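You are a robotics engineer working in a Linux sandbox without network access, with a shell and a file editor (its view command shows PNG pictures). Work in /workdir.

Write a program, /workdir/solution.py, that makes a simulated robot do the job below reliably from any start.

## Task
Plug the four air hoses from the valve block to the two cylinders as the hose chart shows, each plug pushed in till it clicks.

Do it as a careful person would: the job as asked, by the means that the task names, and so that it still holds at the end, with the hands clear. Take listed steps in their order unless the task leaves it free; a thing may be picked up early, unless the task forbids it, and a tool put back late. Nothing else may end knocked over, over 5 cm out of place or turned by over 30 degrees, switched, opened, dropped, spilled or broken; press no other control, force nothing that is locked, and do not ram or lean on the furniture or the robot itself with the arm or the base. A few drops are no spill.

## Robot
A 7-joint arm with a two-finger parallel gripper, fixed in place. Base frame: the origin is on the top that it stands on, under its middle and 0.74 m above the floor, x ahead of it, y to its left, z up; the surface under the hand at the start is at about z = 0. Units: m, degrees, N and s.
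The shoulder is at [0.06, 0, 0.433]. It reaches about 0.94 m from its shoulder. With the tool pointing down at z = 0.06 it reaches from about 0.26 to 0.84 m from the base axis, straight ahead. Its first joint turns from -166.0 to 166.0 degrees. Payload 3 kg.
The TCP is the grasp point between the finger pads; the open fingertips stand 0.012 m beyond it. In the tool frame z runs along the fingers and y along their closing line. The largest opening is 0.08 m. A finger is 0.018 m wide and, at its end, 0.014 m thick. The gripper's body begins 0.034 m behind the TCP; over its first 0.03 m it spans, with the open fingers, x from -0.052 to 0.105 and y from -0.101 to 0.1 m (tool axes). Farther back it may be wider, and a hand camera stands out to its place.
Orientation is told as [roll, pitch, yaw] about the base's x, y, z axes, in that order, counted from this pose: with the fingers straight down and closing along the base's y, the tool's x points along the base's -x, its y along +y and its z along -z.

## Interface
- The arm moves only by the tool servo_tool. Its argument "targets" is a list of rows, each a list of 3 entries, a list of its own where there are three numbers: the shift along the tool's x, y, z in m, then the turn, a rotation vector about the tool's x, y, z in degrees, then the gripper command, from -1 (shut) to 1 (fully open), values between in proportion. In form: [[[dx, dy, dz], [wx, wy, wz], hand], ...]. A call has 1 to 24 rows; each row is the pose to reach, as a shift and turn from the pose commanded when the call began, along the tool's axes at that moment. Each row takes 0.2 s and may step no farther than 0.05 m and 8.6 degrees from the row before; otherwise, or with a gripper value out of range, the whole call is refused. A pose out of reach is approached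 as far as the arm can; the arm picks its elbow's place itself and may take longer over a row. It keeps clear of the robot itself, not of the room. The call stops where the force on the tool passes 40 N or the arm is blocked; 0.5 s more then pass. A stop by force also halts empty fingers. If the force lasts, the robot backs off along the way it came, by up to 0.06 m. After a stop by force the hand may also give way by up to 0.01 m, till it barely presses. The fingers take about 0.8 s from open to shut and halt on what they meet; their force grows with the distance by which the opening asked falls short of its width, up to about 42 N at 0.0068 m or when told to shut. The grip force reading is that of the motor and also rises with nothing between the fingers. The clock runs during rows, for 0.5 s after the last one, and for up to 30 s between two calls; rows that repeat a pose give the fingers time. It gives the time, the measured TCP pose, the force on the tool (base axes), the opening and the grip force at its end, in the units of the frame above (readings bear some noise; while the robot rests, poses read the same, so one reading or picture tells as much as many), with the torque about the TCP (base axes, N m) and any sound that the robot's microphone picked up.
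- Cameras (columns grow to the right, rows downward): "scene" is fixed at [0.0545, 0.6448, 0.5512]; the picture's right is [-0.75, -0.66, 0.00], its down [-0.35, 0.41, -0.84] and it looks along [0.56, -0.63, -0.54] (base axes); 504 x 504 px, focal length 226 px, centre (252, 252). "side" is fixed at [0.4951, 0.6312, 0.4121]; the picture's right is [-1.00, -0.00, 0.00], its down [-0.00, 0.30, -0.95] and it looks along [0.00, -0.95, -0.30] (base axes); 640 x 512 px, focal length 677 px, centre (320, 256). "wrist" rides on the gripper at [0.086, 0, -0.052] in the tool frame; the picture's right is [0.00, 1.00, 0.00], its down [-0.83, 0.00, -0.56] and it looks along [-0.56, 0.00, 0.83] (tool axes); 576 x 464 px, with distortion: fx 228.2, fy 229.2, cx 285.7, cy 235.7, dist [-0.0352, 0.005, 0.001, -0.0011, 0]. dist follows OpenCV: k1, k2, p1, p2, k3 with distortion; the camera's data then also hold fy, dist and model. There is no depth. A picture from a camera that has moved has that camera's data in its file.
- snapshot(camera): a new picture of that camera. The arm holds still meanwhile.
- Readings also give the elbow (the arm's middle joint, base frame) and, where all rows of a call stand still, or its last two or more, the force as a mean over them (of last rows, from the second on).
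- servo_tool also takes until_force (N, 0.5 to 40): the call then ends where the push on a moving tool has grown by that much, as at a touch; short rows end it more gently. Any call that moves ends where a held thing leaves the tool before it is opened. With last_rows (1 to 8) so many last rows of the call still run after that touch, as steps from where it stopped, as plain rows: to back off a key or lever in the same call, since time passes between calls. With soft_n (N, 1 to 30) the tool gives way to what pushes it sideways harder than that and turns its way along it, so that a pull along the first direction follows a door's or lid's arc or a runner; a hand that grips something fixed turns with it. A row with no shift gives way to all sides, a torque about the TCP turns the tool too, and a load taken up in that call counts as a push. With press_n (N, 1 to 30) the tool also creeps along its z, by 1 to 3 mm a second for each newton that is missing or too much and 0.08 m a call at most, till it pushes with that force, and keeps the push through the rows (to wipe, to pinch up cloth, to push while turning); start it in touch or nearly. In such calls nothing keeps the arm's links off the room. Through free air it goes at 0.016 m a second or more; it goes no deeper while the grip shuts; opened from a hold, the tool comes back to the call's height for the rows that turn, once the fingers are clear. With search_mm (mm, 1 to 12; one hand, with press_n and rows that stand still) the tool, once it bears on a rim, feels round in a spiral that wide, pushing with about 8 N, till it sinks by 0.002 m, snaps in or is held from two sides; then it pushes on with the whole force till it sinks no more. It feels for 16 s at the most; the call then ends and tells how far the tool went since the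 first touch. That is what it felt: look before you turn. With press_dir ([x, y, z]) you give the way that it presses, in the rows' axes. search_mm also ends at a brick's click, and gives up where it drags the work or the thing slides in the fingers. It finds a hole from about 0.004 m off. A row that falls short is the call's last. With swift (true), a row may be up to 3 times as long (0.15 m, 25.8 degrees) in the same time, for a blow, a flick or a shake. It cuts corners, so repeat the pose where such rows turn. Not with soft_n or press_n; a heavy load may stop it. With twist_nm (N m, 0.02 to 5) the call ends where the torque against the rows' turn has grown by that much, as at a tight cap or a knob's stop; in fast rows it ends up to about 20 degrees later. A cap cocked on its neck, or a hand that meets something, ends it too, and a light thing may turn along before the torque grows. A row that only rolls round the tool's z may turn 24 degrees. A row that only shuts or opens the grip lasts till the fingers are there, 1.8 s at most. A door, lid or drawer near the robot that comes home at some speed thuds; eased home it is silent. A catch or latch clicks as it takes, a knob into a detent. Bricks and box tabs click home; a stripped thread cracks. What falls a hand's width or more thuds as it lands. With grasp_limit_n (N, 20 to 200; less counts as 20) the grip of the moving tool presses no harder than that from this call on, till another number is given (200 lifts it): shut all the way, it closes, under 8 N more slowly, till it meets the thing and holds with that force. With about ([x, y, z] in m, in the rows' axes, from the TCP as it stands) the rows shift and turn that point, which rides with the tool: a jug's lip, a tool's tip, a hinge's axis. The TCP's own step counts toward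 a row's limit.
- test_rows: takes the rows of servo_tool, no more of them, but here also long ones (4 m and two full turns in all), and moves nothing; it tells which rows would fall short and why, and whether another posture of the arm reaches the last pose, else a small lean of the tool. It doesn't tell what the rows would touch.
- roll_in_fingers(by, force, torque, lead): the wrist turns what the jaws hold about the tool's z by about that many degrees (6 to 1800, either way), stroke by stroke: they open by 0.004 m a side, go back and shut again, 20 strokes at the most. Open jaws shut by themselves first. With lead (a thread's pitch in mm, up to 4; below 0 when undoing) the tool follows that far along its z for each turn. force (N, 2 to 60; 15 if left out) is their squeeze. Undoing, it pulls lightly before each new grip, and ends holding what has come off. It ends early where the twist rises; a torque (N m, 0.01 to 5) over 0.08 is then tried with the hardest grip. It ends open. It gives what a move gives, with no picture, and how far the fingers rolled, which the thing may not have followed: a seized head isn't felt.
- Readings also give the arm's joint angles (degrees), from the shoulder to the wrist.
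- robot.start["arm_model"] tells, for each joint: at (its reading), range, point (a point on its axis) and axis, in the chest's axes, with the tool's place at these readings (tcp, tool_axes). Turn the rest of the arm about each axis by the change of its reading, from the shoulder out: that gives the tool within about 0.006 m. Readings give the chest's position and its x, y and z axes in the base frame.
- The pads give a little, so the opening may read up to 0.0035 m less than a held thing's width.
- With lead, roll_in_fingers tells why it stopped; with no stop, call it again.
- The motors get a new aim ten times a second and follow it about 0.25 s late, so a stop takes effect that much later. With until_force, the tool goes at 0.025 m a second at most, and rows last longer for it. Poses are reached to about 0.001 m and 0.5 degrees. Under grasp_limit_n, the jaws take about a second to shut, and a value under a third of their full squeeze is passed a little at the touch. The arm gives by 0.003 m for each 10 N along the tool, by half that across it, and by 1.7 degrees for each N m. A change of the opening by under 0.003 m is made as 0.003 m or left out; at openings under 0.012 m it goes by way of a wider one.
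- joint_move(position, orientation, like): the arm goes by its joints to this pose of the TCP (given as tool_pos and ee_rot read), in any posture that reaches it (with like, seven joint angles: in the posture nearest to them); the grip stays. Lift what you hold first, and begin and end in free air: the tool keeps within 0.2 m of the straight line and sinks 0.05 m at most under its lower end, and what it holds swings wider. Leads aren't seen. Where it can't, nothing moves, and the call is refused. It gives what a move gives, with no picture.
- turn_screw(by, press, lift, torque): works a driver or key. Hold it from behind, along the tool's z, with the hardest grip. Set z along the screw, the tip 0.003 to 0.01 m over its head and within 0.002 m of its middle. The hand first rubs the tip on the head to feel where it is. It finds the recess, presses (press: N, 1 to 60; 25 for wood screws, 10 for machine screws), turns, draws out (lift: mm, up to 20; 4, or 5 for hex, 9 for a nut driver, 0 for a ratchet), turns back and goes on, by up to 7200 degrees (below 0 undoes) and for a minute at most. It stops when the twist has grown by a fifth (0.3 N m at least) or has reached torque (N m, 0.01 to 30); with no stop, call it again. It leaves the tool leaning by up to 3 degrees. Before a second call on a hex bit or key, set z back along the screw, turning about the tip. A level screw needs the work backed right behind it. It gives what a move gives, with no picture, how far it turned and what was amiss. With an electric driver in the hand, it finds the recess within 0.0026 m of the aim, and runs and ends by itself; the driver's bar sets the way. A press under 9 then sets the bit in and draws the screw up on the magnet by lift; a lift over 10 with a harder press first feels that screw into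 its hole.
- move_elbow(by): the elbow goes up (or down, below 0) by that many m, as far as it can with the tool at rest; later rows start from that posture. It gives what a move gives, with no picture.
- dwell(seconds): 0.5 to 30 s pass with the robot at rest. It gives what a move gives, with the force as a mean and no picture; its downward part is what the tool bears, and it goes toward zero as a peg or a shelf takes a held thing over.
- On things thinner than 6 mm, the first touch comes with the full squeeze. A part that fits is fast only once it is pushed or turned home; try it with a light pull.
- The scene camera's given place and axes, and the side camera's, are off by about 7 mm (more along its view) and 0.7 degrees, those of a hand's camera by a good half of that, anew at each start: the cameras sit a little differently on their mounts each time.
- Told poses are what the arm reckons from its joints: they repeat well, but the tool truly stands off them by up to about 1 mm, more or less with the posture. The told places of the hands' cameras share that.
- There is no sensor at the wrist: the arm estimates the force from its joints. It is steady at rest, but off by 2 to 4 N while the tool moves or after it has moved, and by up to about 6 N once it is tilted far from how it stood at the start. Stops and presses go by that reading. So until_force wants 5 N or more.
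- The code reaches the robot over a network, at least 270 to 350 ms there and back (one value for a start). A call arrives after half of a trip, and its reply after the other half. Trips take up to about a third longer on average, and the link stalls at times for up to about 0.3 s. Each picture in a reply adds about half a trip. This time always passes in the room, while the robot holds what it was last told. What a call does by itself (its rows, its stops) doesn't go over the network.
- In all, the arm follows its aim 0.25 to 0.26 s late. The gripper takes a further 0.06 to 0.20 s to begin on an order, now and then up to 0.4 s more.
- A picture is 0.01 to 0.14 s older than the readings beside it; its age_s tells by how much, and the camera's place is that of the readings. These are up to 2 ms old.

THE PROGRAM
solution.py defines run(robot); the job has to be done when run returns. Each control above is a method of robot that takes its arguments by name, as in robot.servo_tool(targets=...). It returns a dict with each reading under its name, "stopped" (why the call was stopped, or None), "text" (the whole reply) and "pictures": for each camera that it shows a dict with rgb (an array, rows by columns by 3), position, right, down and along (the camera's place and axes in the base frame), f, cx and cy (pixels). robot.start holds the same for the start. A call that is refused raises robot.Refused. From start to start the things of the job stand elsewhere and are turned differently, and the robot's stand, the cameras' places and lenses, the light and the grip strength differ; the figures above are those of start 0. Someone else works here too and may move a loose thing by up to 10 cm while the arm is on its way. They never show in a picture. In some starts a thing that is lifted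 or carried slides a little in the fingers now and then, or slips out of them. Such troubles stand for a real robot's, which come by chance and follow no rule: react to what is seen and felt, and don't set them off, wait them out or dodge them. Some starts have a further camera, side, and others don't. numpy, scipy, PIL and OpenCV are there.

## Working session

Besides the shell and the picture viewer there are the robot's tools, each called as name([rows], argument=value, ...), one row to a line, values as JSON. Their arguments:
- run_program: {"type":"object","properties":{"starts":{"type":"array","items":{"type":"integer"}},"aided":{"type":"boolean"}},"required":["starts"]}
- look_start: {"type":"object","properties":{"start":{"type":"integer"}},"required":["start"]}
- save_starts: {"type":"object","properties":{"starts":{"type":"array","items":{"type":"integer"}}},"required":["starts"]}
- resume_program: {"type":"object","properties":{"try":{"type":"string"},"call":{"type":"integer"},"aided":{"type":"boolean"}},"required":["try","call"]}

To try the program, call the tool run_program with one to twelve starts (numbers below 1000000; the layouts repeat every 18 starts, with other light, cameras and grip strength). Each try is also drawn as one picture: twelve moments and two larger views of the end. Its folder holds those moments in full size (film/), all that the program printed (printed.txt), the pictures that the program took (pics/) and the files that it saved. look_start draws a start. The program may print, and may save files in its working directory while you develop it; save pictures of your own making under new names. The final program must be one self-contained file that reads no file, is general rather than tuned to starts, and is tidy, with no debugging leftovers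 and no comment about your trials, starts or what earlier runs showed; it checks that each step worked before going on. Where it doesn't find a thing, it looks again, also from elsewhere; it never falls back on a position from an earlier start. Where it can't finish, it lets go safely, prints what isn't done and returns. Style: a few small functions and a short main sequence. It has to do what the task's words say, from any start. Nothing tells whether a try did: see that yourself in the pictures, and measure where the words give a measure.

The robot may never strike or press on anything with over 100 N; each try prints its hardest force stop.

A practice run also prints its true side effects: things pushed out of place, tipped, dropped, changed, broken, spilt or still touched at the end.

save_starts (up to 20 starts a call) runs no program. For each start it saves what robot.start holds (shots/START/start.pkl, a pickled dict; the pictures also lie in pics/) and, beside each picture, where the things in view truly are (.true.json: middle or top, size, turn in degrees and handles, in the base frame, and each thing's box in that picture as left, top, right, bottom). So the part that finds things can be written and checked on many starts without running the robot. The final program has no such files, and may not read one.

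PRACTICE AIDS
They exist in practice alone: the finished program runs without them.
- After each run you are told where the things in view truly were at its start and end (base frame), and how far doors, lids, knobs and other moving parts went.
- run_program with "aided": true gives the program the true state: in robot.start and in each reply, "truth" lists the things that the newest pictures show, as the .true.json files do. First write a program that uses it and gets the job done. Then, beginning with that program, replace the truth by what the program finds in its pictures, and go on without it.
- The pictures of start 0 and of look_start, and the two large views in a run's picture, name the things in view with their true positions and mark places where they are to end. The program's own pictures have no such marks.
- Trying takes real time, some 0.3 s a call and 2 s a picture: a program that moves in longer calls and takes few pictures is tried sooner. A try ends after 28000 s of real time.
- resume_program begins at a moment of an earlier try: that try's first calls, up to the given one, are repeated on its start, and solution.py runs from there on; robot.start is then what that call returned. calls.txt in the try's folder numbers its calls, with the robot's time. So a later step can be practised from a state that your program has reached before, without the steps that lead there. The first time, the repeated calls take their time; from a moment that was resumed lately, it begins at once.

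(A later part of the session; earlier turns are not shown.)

run_program(starts=[806797,373325,947044,494941,886496,944817,841162,697255,106216,621273,987363,365795])

```text
start 806797: the program ran to its end; ended at 947 s after 432 calls; force stops 1, the hardest at 40 N; side effects: none; picture: runs/024_start806797/film.png
truly, at the start (base frame, m): blue air hose middle [0.55, -0.153, 0.005]; blue hose plug middle [0.717, -0.303, 0.008], turned -132.0 degrees; blue hose plug middle [0.398, 0.011, 0.008], turned 41.0 degrees; red air hose middle [0.601, -0.203, 0.003]; red hose plug middle [0.743, -0.373, 0.008], turned -32.0 degrees; red hose plug middle [0.464, -0.027, 0.008], turned -44.0 degrees; green air hose middle [0.456, -0.342, 0.003]; green hose plug middle [0.627, -0.487, 0.008], turned -43.0 degrees; green hose plug middle [0.285, -0.198, 0.008], turned -42.0 degrees; yellow air hose middle [0.447, -0.207, 0.003]; yellow hose plug middle [0.602, -0.369, 0.008], turned -60.0 degrees; yellow hose plug middle [0.291, -0.046, 0.008], turned -54.0 degrees
truly, at the end (base frame, m): blue air hose middle [0.553, -0.304, 0.021]; blue hose plug middle [0.526, -0.439, 0.04], turned 135.0 degrees; blue hose plug middle [0.416, -0.33, 0.04], turned 135.0 degrees; red air hose middle [0.61, -0.361, 0.021]; red hose plug middle [0.579, -0.493, 0.04], turned -112.0 degrees; red hose plug middle [0.479, -0.392, 0.04], turned -42.0 degrees; green air hose middle [0.41, -0.162, 0.021]; green hose plug middle [0.386, -0.299, 0.04], turned 7.0 degrees; green hose plug middle [0.285, -0.199, 0.04], turned 45.0 degrees; yellow air hose middle [0.47, -0.223, 0.019]; yellow hose plug middle [0.448, -0.361, 0.04], turned -150.0 degrees; yellow hose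 plug middle [0.339, -0.252, 0.04], turned 22.0 degrees
All four hoses are plugged in.

start 373325: the program ran to its end; ended at 1195 s after 569 calls; force stops 0; side effects: none; picture: runs/024_start373325/film.png
truly, at the start (base frame, m): blue air hose middle [0.411, -0.146, 0.003]; blue hose plug middle [0.609, -0.25, 0.008], turned -43.0 degrees; blue hose plug middle [0.215, -0.037, 0.008], turned -63.0 degrees; red air hose middle [0.337, -0.243, 0.003]; red hose plug middle [0.496, -0.4, 0.008], turned -49.0 degrees; red hose plug middle [0.178, -0.086, 0.008], turned -53.0 degrees; green air hose middle [0.462, -0.437, 0.003]; green hose plug middle [0.62, -0.596, 0.008], turned -49.0 degrees; green hose plug middle [0.304, -0.278, 0.008], turned -47.0 degrees; yellow air hose middle [0.433, -0.232, 0.005]; yellow hose plug middle [0.566, -0.412, 0.008], turned -74.0 degrees; yellow hose plug middle [0.321, -0.039, 0.008], turned 111.0 degrees
truly, at the end (base frame, m): blue air hose middle [0.477, -0.299, 0.021]; blue hose plug middle [0.455, -0.439, 0.04], turned 136.0 degrees; blue hose plug middle [0.346, -0.33, 0.04], turned -44.0 degrees; red air hose middle [0.529, -0.355, 0.019]; red hose plug middle [0.508, -0.493, 0.04], turned -82.0 degrees; red hose plug middle [0.408, -0.392, 0.04], turned -12.0 degrees; green air hose middle [0.345, -0.167, 0.023]; green hose plug middle [0.315, -0.299, 0.04], turned -45.0 degrees; green hose plug middle [0.214, -0.198, 0.04], turned -45.0 degrees; yellow air hose middle [0.401, -0.224, 0.02]; yellow hose plug middle [0.377, -0.361, 0.04], turned -46.0 degrees; yellow hose plug middle [0.268, -0.252, 0.04], turned 36.0 degrees
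All four hoses are plugged in.

start 947044: the program ran to its end; ended at 781 s after 348 calls; force stops 0; side effects: none; picture: runs/024_start947044/film.png
truly, at the start (base frame, m): blue air hose middle [0.545, -0.081, 0.003]; blue hose plug middle [0.705, -0.238, 0.008], turned -51.0 degrees; blue hose plug middle [0.385, 0.076, 0.008], turned -49.0 degrees; red air hose middle [0.468, -0.108, 0.003]; red hose plug middle [0.642, -0.249, 0.008], turned -43.0 degrees; red hose plug middle [0.294, 0.033, 0.008], turned -48.0 degrees; green air hose middle [0.55, -0.296, 0.004]; green hose plug middle [0.731, -0.429, 0.008], turned -55.0 degrees; green hose plug middle [0.367, -0.168, 0.008], turned 146.0 degrees; yellow air hose middle [0.406, -0.184, 0.003]; yellow hose plug middle [0.564, -0.34, 0.008], turned -42.0 degrees; yellow hose plug middle [0.252, -0.022, 0.008], turned -55.0 degrees
truly, at the end (base frame, m): blue air hose middle [0.549, -0.231, 0.02]; blue hose plug middle [0.525, -0.368, 0.04], turned -79.0 degrees; blue hose plug middle [0.416, -0.259, 0.04], turned -44.0 degrees; red air hose middle [0.604, -0.285, 0.021]; red hose plug middle [0.579, -0.422, 0.04], turned 135.0 degrees; red hose plug middle [0.479, -0.322, 0.04], turned -45.0 degrees; green air hose middle [0.411, -0.092, 0.021]; green hose plug middle [0.385, -0.228, 0.04], turned 139.0 degrees; green hose plug middle [0.285, -0.128, 0.04], turned -42.0 degrees; yellow air hose middle [0.47, -0.152, 0.019]; yellow hose plug middle [0.448, -0.291, 0.04], turned -58.0 degrees; yellow hose plug middle [0.339, -0.181, 0.04], turned -40.0 degrees
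All four hoses are plugged in.

start 494941: the program ran to its end; ended at 682 s after 315 calls; force stops 0; side effects: none; picture: runs/024_start494941/film.png
truly, at the start (base frame, m): blue air hose middle [0.42, 0.212, 0.003]; blue hose plug middle [0.644, 0.219, 0.008], turned -6.0 degrees; blue hose plug middle [0.197, 0.206, 0.008], turned -3.0 degrees; red air hose middle [0.467, 0.287, 0.003]; red hose plug middle [0.69, 0.263, 0.008], turned -10.0 degrees; red hose plug middle [0.244, 0.311, 0.008], turned -15.0 degrees; green air hose middle [0.631, 0.125, 0.003]; green hose plug middle [0.843, 0.062, 0.008], turned 1.0 degrees; green hose plug middle [0.419, 0.193, 0.008], turned -1.0 degrees; yellow air hose middle [0.576, 0.084, 0.005]; yellow hose plug middle [0.793, 0.118, 0.008], turned -160.0 degrees; yellow hose plug middle [0.353, 0.093, 0.008], turned -43.0 degrees; hose chart middle [0.529, -0.188, 0.133], turned -167.0 degrees
truly, at the end (base frame, m): blue air hose middle [0.55, 0.175, 0.02]; blue hose plug middle [0.632, 0.061, 0.04], turned -178.0 degrees; blue hose plug middle [0.478, 0.061, 0.04], turned 94.0 degrees; red air hose middle [0.632, 0.175, 0.021]; red hose plug middle [0.708, 0.061, 0.04], turned -163.0 degrees; red hose plug middle [0.566, 0.061, 0.04], turned 2.0 degrees; green air hose middle [0.356, 0.176, 0.021]; green hose plug middle [0.434, 0.061, 0.04], turned -2.0 degrees; green hose plug middle [0.292, 0.061, 0.04], turned 1.0 degrees; yellow air hose middle [0.447, 0.175, 0.019]; yellow hose plug middle [0.522, 0.061, 0.04], turned -2.0 degrees; yellow hose plug middle [0.368, 0.061, 0.04], turned 179.0 degrees
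All four hoses are plugged in.

start 886496: the program ran to its end; ended at 671 s after 314 calls; force stops 0; side effects: none; picture: runs/024_start886496/film.png
truly, at the start (base frame, m): blue air hose middle [0.593, -0.012, 0.003]; blue hose plug middle [0.756, -0.166, 0.008], turned -50.0 degrees; blue hose plug middle [0.429, 0.141, 0.008], turned -48.0 degrees; red air hose middle [0.627, -0.21, 0.003]; red hose plug middle [0.751, -0.397, 0.008], turned -60.0 degrees; red hose plug middle [0.503, -0.024, 0.008], turned -65.0 degrees; green air hose middle [0.5, -0.233, 0.003]; green hose plug middle [0.668, -0.382, 0.008], turned -45.0 degrees; green hose plug middle [0.333, -0.085, 0.008], turned -44.0 degrees; yellow air hose middle [0.509, -0.119, 0.003]; yellow hose plug middle [0.624, -0.312, 0.008], turned -73.0 degrees; yellow hose plug middle [0.395, 0.073, 0.008], turned -67.0 degrees
truly, at the end (base frame, m): blue air hose middle [0.585, -0.195, 0.02]; blue hose plug middle [0.561, -0.333, 0.04], turned -77.0 degrees; blue hose plug middle [0.452, -0.224, 0.04], turned -43.0 degrees; red air hose middle [0.646, -0.255, 0.02]; red hose plug middle [0.615, -0.387, 0.04], turned -108.0 degrees; red hose plug middle [0.514, -0.286, 0.04], turned 176.0 degrees; green air hose middle [0.448, -0.058, 0.019]; green hose plug middle [0.421, -0.193, 0.04], turned 14.0 degrees; green hose plug middle [0.32, -0.092, 0.04], turned 72.0 degrees; yellow air hose middle [0.509, -0.12, 0.02]; yellow hose plug middle [0.483, -0.255, 0.04], turned -76.0 degrees; yellow hose plug middle [0.374, -0.146, 0.04], turned 120.0 degrees
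All four hoses are plugged in.

start 944817: the program ran to its end; ended at 705 s after 354 calls; force stops 0; side effects: none; picture: runs/024_start944817/film.png
truly, at the start (base frame, m): blue air hose middle [0.57, -0.134, 0.003]; blue hose plug middle [0.738, -0.281, 0.008], turned -48.0 degrees; blue hose plug middle [0.402, 0.014, 0.008], turned -46.0 degrees; red air hose middle [0.586, -0.322, 0.003]; red hose plug middle [0.693, -0.518, 0.008], turned -67.0 degrees; red hose plug middle [0.48, -0.124, 0.008], turned -76.0 degrees; green air hose middle [0.396, -0.207, 0.003]; green hose plug middle [0.524, -0.39, 0.008], turned -59.0 degrees; green hose plug middle [0.268, -0.023, 0.008], turned -54.0 degrees; yellow air hose middle [0.491, -0.277, 0.005]; yellow hose plug middle [0.669, -0.41, 0.008], turned 153.0 degrees; yellow hose plug middle [0.323, -0.129, 0.008], turned 139.0 degrees
truly, at the end (base frame, m): blue air hose middle [0.553, -0.304, 0.023]; blue hose plug middle [0.525, -0.439, 0.04], turned -157.0 degrees; blue hose plug middle [0.417, -0.33, 0.04], turned -129.0 degrees; red air hose middle [0.608, -0.359, 0.02]; red hose plug middle [0.579, -0.493, 0.04], turned -112.0 degrees; red hose plug middle [0.479, -0.392, 0.04], turned -48.0 degrees; green air hose middle [0.407, -0.16, 0.02]; green hose plug middle [0.385, -0.299, 0.04], turned 136.0 degrees; green hose plug middle [0.285, -0.198, 0.04], turned 127.0 degrees; yellow air hose middle [0.471, -0.225, 0.019]; yellow hose plug middle [0.448, -0.361, 0.04], turned -46.0 degrees; yellow hose plug middle [0.339, -0.252, 0.04], turned -40.0 degrees
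All four hoses are plugged in.

start 841162: the program ran to its end; ended at 882 s after 430 calls; force stops 0; side effects: none; picture: runs/024_start841162/film.png
truly, at the start (base frame, m): blue air hose middle [0.589, -0.276, 0.003]; blue hose plug middle [0.729, -0.452, 0.008], turned -51.0 degrees; blue hose plug middle [0.451, -0.1, 0.008], turned -45.0 degrees; red air hose middle [0.546, -0.228, 0.008]; red hose plug middle [0.705, -0.375, 0.008], turned -125.0 degrees; red hose plug middle [0.468, -0.03, 0.005], turned 8.0 degrees; green air hose middle [0.399, -0.162, 0.003]; green hose plug middle [0.532, -0.343, 0.008], turned -62.0 degrees; green hose plug middle [0.273, 0.023, 0.008], turned -67.0 degrees; yellow air hose middle [0.492, -0.36, 0.003]; yellow hose plug middle [0.668, -0.5, 0.008], turned -52.0 degrees; yellow hose plug middle [0.317, -0.221, 0.008], turned -46.0 degrees; hose chart middle [0.143, -0.44, 0.133], turned 138.0 degrees
truly, at the end (base frame, m): blue air hose middle [0.483, -0.305, 0.023]; blue hose plug middle [0.455, -0.439, 0.04], turned -46.0 degrees; blue hose plug middle [0.346, -0.33, 0.04], turned -152.0 degrees; red air hose middle [0.538, -0.359, 0.021]; red hose plug middle [0.509, -0.493, 0.04], turned 135.0 degrees; red hose plug middle [0.408, -0.392, 0.04], turned 135.0 degrees; green air hose middle [0.34, -0.162, 0.021]; green hose plug middle [0.315, -0.299, 0.04], turned 65.0 degrees; green hose plug middle [0.214, -0.199, 0.04], turned -44.0 degrees; yellow air hose middle [0.4, -0.224, 0.019]; yellow hose plug middle [0.377, -0.361, 0.04], turned -48.0 degrees; yellow hose plug middle [0.268, -0.252, 0.04], turned 69.0 degrees
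All four hoses are plugged in.

start 697255: the program ran to its end; ended at 1339 s after 596 calls; force stops 1, the hardest at 48 N; side effects: none; picture: runs/024_start697255/film.png
truly, at the start (base frame, m): blue air hose middle [0.435, -0.114, 0.003]; blue hose plug middle [0.62, -0.24, 0.008], turned -42.0 degrees; blue hose plug middle [0.25, 0.012, 0.008], turned -39.0 degrees; red air hose middle [0.368, -0.173, 0.005]; red hose plug middle [0.494, -0.358, 0.008], turned 134.0 degrees; red hose plug middle [0.213, -0.014, 0.008], turned -33.0 degrees; green air hose middle [0.515, -0.299, 0.003]; green hose plug middle [0.648, -0.479, 0.008], turned -58.0 degrees; green hose plug middle [0.381, -0.119, 0.008], turned -56.0 degrees; yellow air hose middle [0.396, -0.241, 0.004]; yellow hose plug middle [0.583, -0.363, 0.008], turned 135.0 degrees; yellow hose plug middle [0.213, -0.116, 0.008], turned -48.0 degrees; hose chart middle [0.222, -0.475, 0.133], turned 150.0 degrees
truly, at the end (base frame, m): blue air hose middle [0.521, -0.276, 0.022]; blue hose plug middle [0.49, -0.403, 0.04], turned -126.0 degrees; blue hose plug middle [0.381, -0.295, 0.04], turned -41.0 degrees; red air hose middle [0.523, -0.312, 0.04]; red hose plug middle [0.544, -0.457, 0.04], turned 136.0 degrees; red hose plug middle [0.444, -0.357, 0.04], turned -36.0 degrees; green air hose middle [0.404, -0.197, 0.031]; green hose plug middle [0.35, -0.264, 0.04], turned 147.0 degrees; green hose plug middle [0.25, -0.163, 0.04], turned 133.0 degrees; yellow air hose middle [0.45, -0.241, 0.025]; yellow hose plug middle [0.412, -0.326, 0.04], turned -46.0 degrees; yellow hose plug middle [0.303, -0.217, 0.04], turned -44.0 degrees
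All four hoses are plugged in.

start 106216: the program ran to its end; ended at 1032 s after 490 calls; force stops 0; side effects: none; picture: runs/024_start106216/film.png
truly, at the start (base frame, m): blue air hose middle [0.455, 0.239, 0.003]; blue hose plug middle [0.679, 0.247, 0.008], turned -5.0 degrees; blue hose plug middle [0.231, 0.23, 0.008], turned -2.0 degrees; red air hose middle [0.614, 0.079, 0.003]; red hose plug middle [0.838, 0.095, 0.008], turned -23.0 degrees; red hose plug middle [0.392, 0.056, 0.008], turned -17.0 degrees; green air hose middle [0.621, 0.018, 0.003]; green hose plug middle [0.845, 0.021, 0.008], turned -5.0 degrees; green hose plug middle [0.397, 0.014, 0.008], turned 2.0 degrees; yellow air hose middle [0.44, 0.092, 0.005]; yellow hose plug middle [0.652, 0.024, 0.01], turned -98.0 degrees; yellow hose plug middle [0.227, 0.156, 0.008], turned 69.0 degrees
truly, at the end (base frame, m): blue air hose middle [0.551, 0.125, 0.021]; blue hose plug middle [0.632, 0.011, 0.04], turned -176.0 degrees; blue hose plug middle [0.478, 0.011, 0.04], turned 2.0 degrees; red air hose middle [0.58, 0.079, 0.032]; red hose plug middle [0.708, 0.011, 0.04], turned 1.0 degrees; red hose plug middle [0.566, 0.011, 0.04], turned -2.0 degrees; green air hose middle [0.393, 0.111, 0.018]; green hose plug middle [0.434, 0.011, 0.04], turned -15.0 degrees; green hose plug middle [0.292, 0.011, 0.04], turned 29.0 degrees; yellow air hose middle [0.474, 0.062, 0.047]; yellow hose plug middle [0.522, 0.011, 0.039], turned -48.0 degrees; yellow hose plug middle [0.368, 0.011, 0.04], turned -171.0 degrees
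All four hoses are plugged in.

start 621273: the program ran to its end; ended at 645 s after 302 calls; force stops 0; side effects: none; picture: runs/024_start621273/film.png
truly, at the start (base frame, m): blue air hose middle [0.617, -0.185, 0.003]; blue hose plug middle [0.785, -0.334, 0.008], turned -46.0 degrees; blue hose plug middle [0.45, -0.036, 0.008], turned -46.0 degrees; red air hose middle [0.467, -0.168, 0.005]; red hose plug middle [0.673, -0.191, 0.008], turned -166.0 degrees; red hose plug middle [0.292, -0.04, 0.008], turned -93.0 degrees; green air hose middle [0.368, -0.243, 0.003]; green hose plug middle [0.527, -0.4, 0.008], turned -48.0 degrees; green hose plug middle [0.209, -0.085, 0.008], turned -47.0 degrees; yellow air hose middle [0.504, -0.247, 0.004]; yellow hose plug middle [0.659, -0.406, 0.008], turned -81.0 degrees; yellow hose plug middle [0.319, -0.13, 0.008], turned 157.0 degrees
truly, at the end (base frame, m): blue air hose middle [0.517, -0.267, 0.025]; blue hose plug middle [0.49, -0.404, 0.04], turned 118.0 degrees; blue hose plug middle [0.381, -0.295, 0.04], turned -135.0 degrees; red air hose middle [0.525, -0.306, 0.031]; red hose plug middle [0.544, -0.457, 0.04], turned 136.0 degrees; red hose plug middle [0.443, -0.357, 0.04], turned -47.0 degrees; green air hose middle [0.375, -0.127, 0.021]; green hose plug middle [0.35, -0.264, 0.04], turned 27.0 degrees; green hose plug middle [0.25, -0.163, 0.04], turned 19.0 degrees; yellow air hose middle [0.458, -0.233, 0.022]; yellow hose plug middle [0.413, -0.326, 0.04], turned -170.0 degrees; yellow hose plug middle [0.304, -0.217, 0.04], turned 133.0 degrees
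All four hoses are plugged in.

start 987363: the program ran to its end; ended at 803 s after 376 calls; force stops 0; side effects: none; picture: runs/024_start987363/film.png
truly, at the start (base frame, m): blue air hose middle [0.543, -0.143, 0.003]; blue hose plug middle [0.697, -0.305, 0.008], turned -53.0 degrees; blue hose plug middle [0.389, 0.02, 0.008], turned -51.0 degrees; red air hose middle [0.405, -0.185, 0.003]; red hose plug middle [0.603, -0.288, 0.008], turned -41.0 degrees; red hose plug middle [0.206, -0.082, 0.008], turned -51.0 degrees; green air hose middle [0.414, -0.208, 0.006]; green hose plug middle [0.519, -0.405, 0.008], turned -29.0 degrees; green hose plug middle [0.305, -0.013, 0.008], turned -58.0 degrees; yellow air hose middle [0.464, -0.292, 0.003]; yellow hose plug middle [0.624, -0.45, 0.008], turned -58.0 degrees; yellow hose plug middle [0.3, -0.14, 0.008], turned -46.0 degrees; hose chart middle [0.202, -0.439, 0.133], turned 132.0 degrees
truly, at the end (base frame, m): blue air hose middle [0.549, -0.301, 0.02]; blue hose plug middle [0.525, -0.439, 0.04], turned -103.0 degrees; blue hose plug middle [0.417, -0.33, 0.04], turned -43.0 degrees; red air hose middle [0.607, -0.358, 0.021]; red hose plug middle [0.579, -0.493, 0.04], turned -31.0 degrees; red hose plug middle [0.479, -0.392, 0.04], turned -43.0 degrees; green air hose middle [0.415, -0.167, 0.019]; green hose plug middle [0.385, -0.299, 0.04], turned 168.0 degrees; green hose plug middle [0.285, -0.198, 0.04], turned -19.0 degrees; yellow air hose middle [0.47, -0.225, 0.022]; yellow hose plug middle [0.448, -0.361, 0.04], turned 128.0 degrees; yellow hose plug middle [0.339, -0.252, 0.04], turned -39.0 degrees; hose chart middle [0.202, -0.439, 0.133],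 turned 132.0 degrees
All four hoses are plugged in.

start 365795: the program ran to its end; ended at 580 s after 273 calls; force stops 0; side effects: none; picture: runs/024_start365795/film.png
truly, at the start (base frame, m): blue air hose middle [0.547, -0.191, 0.003]; blue hose plug middle [0.698, -0.357, 0.008], turned -55.0 degrees; blue hose plug middle [0.396, -0.026, 0.008], turned -52.0 degrees; red air hose middle [0.449, -0.174, 0.003]; red hose plug middle [0.587, -0.351, 0.008], turned -56.0 degrees; red hose plug middle [0.312, 0.003, 0.008], turned -61.0 degrees; green air hose middle [0.565, -0.359, 0.003]; green hose plug middle [0.718, -0.523, 0.008], turned -50.0 degrees; green hose plug middle [0.411, -0.196, 0.008], turned -49.0 degrees; yellow air hose middle [0.473, -0.408, 0.003]; yellow hose plug middle [0.632, -0.566, 0.008], turned -58.0 degrees; yellow hose plug middle [0.314, -0.251, 0.008], turned -52.0 degrees; hose chart middle [0.135, -0.467, 0.133], turned 142.0 degrees
truly, at the end (base frame, m): blue air hose middle [0.518, -0.34, 0.022]; blue hose plug middle [0.49, -0.474, 0.04], turned -129.0 degrees; blue hose plug middle [0.381, -0.366, 0.04], turned 118.0 degrees; red air hose middle [0.571, -0.393, 0.02]; red hose plug middle [0.544, -0.528, 0.04], turned -170.0 degrees; red hose plug middle [0.443, -0.428, 0.04], turned -44.0 degrees; green air hose middle [0.377, -0.2, 0.019]; green hose plug middle [0.35, -0.334, 0.04], turned 170.0 degrees; green hose plug middle [0.25, -0.234, 0.04], turned -41.0 degrees; yellow air hose middle [0.434, -0.258, 0.02]; yellow hose plug middle [0.412, -0.397, 0.04], turned -80.0 degrees; yellow hose plug middle [0.303, -0.288, 0.04], turned -44.0 degrees
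All four hoses are plugged in.
```

```bash
cd /workdir && ls runs | grep ^024 && ls runs/024_start697255 runs/024_start697255/film && cmp solution.py runs/024_start697255/solution.py && echo same && head -5 runs/024_start697255/calls.txt && cat runs/024_start697255/pics/$(ls runs/024_start697255/pics | grep wrist.json | tail -1) | head -c 700; ls resume.txt 2>&1
```

```text
024_start106216
024_start365795
024_start373325
024_start494941
024_start621273
024_start697255
024_start806797
024_start841162
024_start886496
024_start944817
024_start947044
024_start987363
runs/024_start697255:
calls.txt
film
film.png
pics
printed.txt
solution.py

runs/024_start697255/film:
00_0s.png
01_37s.png
02_83s.png
03_137s.png
04_214s.png
05_308s.png
06_433s.png
07_605s.png
08_831s.png
09_980s.png
10_1150s.png
11_1339s.png
same
1 2.8 s servo_tool
2 3.1 s snapshot
3 6.2 s servo_tool
4 6.6 s snapshot
5 9.3 s servo_tool
{"position": [0.4015, -0.0983, 0.3102], "right": [-0.6813, 0.684, 0.2607], "down": [0.7285, 0.6684, 0.1499], "along": [-0.0716, 0.2921, -0.9537], "f": 228.2, "cx": 285.7, "cy": 235.7, "fy": 229.2, "dist": [-0.0352, 0.005, 0.001, -0.0011, 0], "model": "radial", "age_s": 0.098}ls: cannot access 'resume.txt': No such file or directory
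```

View /workdir/runs/024_start697255/film.png

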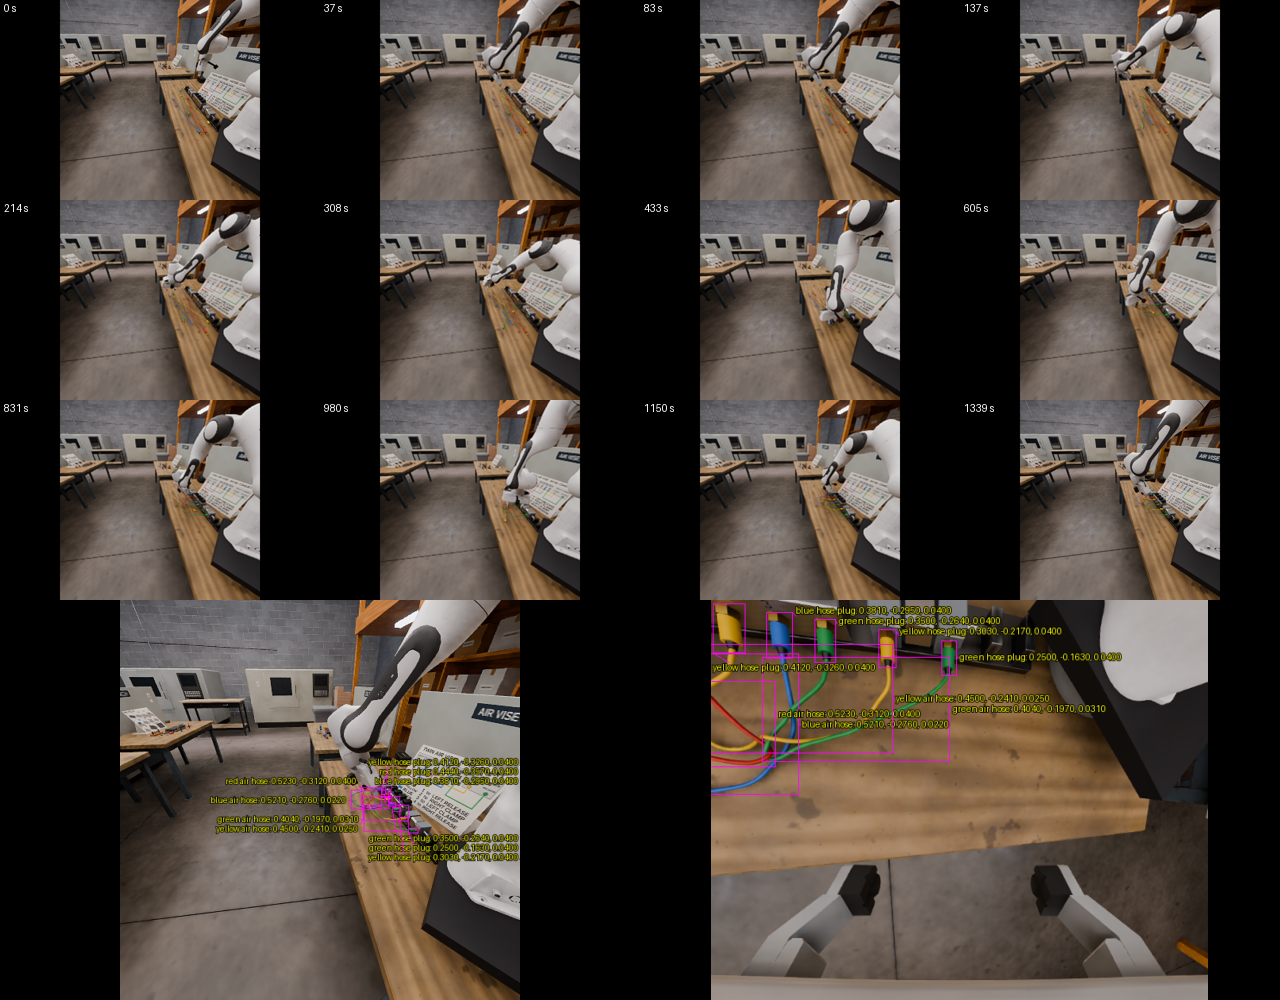

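```bash
cd /workdir && cat > ends.py <<'E'
import cv2,numpy as np,glob,sys,os,re
ims=[]
for d in sorted(glob.glob('runs/%s_*'%sys.argv[1])):
    fs=sorted(glob.glob(d+'/pics/*_wrist.png'),key=lambda f:int(os.path.basename(f).split('_')[0]))
    im=cv2.imread(fs[-2])[:300].copy();cv2.putText(im,d.split('start')[1],(5,290),0,0.7,(255,255,255),2);ims.append(im)
while len(ims)%3: ims.append(ims[0]*0)
cv2.imwrite('v/ends.png',np.vstack([np.hstack(ims[i:i+3]) for i in range(0,len(ims),3)]))
cv2.imwrite('v/chart.png',cv2.resize(cv2.imread(fs[9]),None,fx=1.8,fy=1.8,interpolation=cv2.INTER_CUBIC))
E
python3 ends.py 024
```

```text
(no output)
```

View /workdir/v/ends.png

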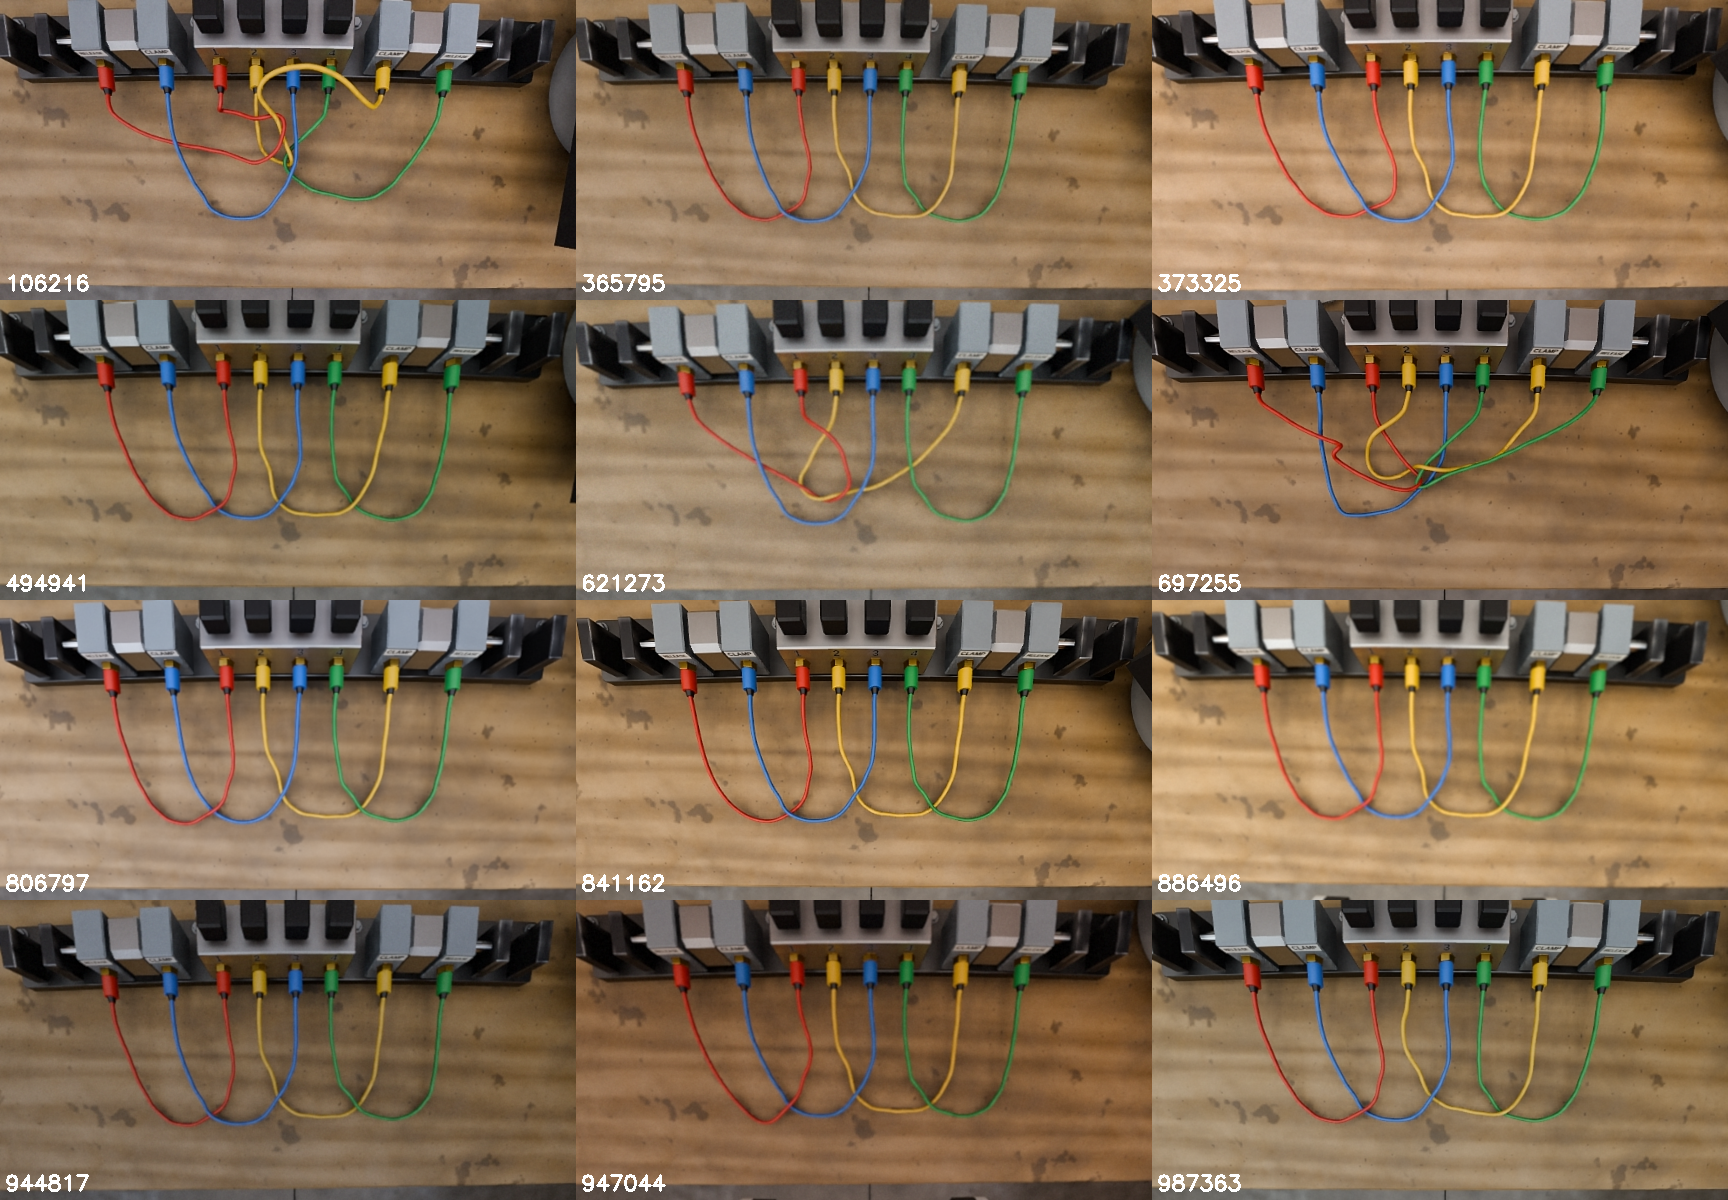

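View /workdir/v/chart.png

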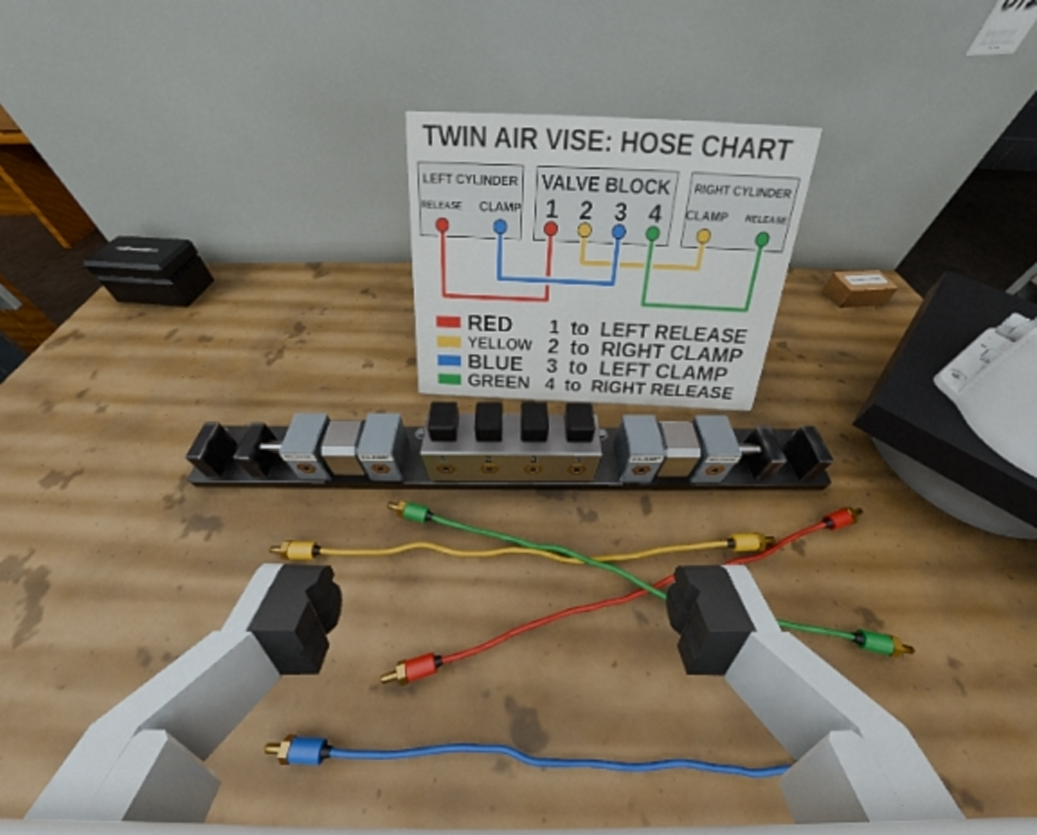

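```bash
cd /workdir && cat > pat.py <<'E'
import glob,sys,re
for d in sorted(glob.glob('runs/%s_*'%sys.argv[1])):
    s=''.join({'servo_tool':'m','snapshot':'P','joint_move':'j'}.get(l.split()[-1],'?') for l in open(d+'/calls.txt') if l.strip())
    # groups: runs of looks separated by manipulation (4 or more moves)
    parts=re.split(r'(m{4,})',s.replace('j',''))
    print(d[-6:],len(parts)//2,'holds |',' '.join(('P%d'%p.count('P')) if i%2==0 else 'm%d'%len(p) for i,p in enumerate(parts)))
E
python3 pat.py 024
```

```text
106216 20 holds | P14 m11 P5 m11 P5 m17 P5 m11 P5 m6 P8 m6 P8 m11 P5 m17 P5 m17 P5 m11 P5 m6 P8 m11 P5 m9 P8 m11 P5 m17 P5 m11 P5 m17 P5 m17 P5 m17 P5 m25 P3
365795 10 holds | P14 m11 P5 m11 P5 m17 P5 m17 P5 m17 P5 m17 P5 m17 P5 m17 P5 m17 P5 m17 P3
373325 24 holds | P14 m12 P5 m12 P5 m11 P5 m17 P5 m11 P5 m6 P8 m6 P8 m11 P5 m11 P5 m6 P8 m6 P8 m11 P5 m9 P8 m17 P5 m11 P5 m11 P5 m17 P5 m11 P5 m17 P5 m9 P8 m17 P5 m17 P5 m17 P5 m17 P3
494941 12 holds | P14 m12 P5 m12 P5 m11 P5 m17 P5 m11 P5 m17 P5 m17 P5 m17 P5 m17 P5 m17 P5 m17 P5 m17 P3
621273 11 holds | P14 m12 P5 m11 P5 m11 P5 m17 P5 m25 P5 m17 P5 m17 P5 m17 P5 m17 P5 m17 P5 m17 P3
697255 22 holds | P14 m12 P5 m10 P8 m11 P8 m17 P5 m12 P5 m17 P5 m11 P5 m17 P5 m17 P5 m11 P5 m17 P5 m12 P8 m12 P8 m12 P8 m12 P8 m17 P5 m11 P8 m17 P8 m11 P5 m36 P8 m11 P5 m17 P3
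806797 16 holds | P14 m17 P5 m11 P5 m17 P5 m9 P8 m17 P5 m11 P5 m11 P5 m12 P5 m17 P5 m35 P8 m17 P5 m11 P5 m17 P5 m17 P5 m9 P8 m17 P3
841162 17 holds | P14 m12 P5 m11 P5 m6 P8 m12 P5 m17 P8 m11 P5 m11 P5 m17 P5 m17 P5 m17 P5 m17 P5 m11 P8 m6 P8 m11 P5 m17 P5 m17 P5 m17 P3
886496 12 holds | P14 m11 P5 m12 P5 m11 P5 m17 P5 m11 P5 m17 P5 m17 P5 m17 P5 m17 P5 m17 P5 m17 P5 m17 P3
944817 14 holds | P14 m12 P5 m11 P5 m17 P5 m11 P5 m17 P5 m17 P5 m11 P5 m11 P5 m17 P5 m17 P5 m11 P5 m17 P5 m17 P5 m17 P3
947044 13 holds | P14 m11 P5 m11 P5 m17 P5 m11 P5 m25 P5 m17 P5 m17 P5 m17 P5 m17 P5 m17 P5 m9 P8 m9 P8 m17 P3
987363 15 holds | P14 m12 P5 m11 P5 m17 P5 m11 P5 m17 P5 m17 P5 m17 P5 m11 P5 m17 P5 m18 P5 m11 P5 m12 P5 m17 P5 m11 P5 m17 P3
```

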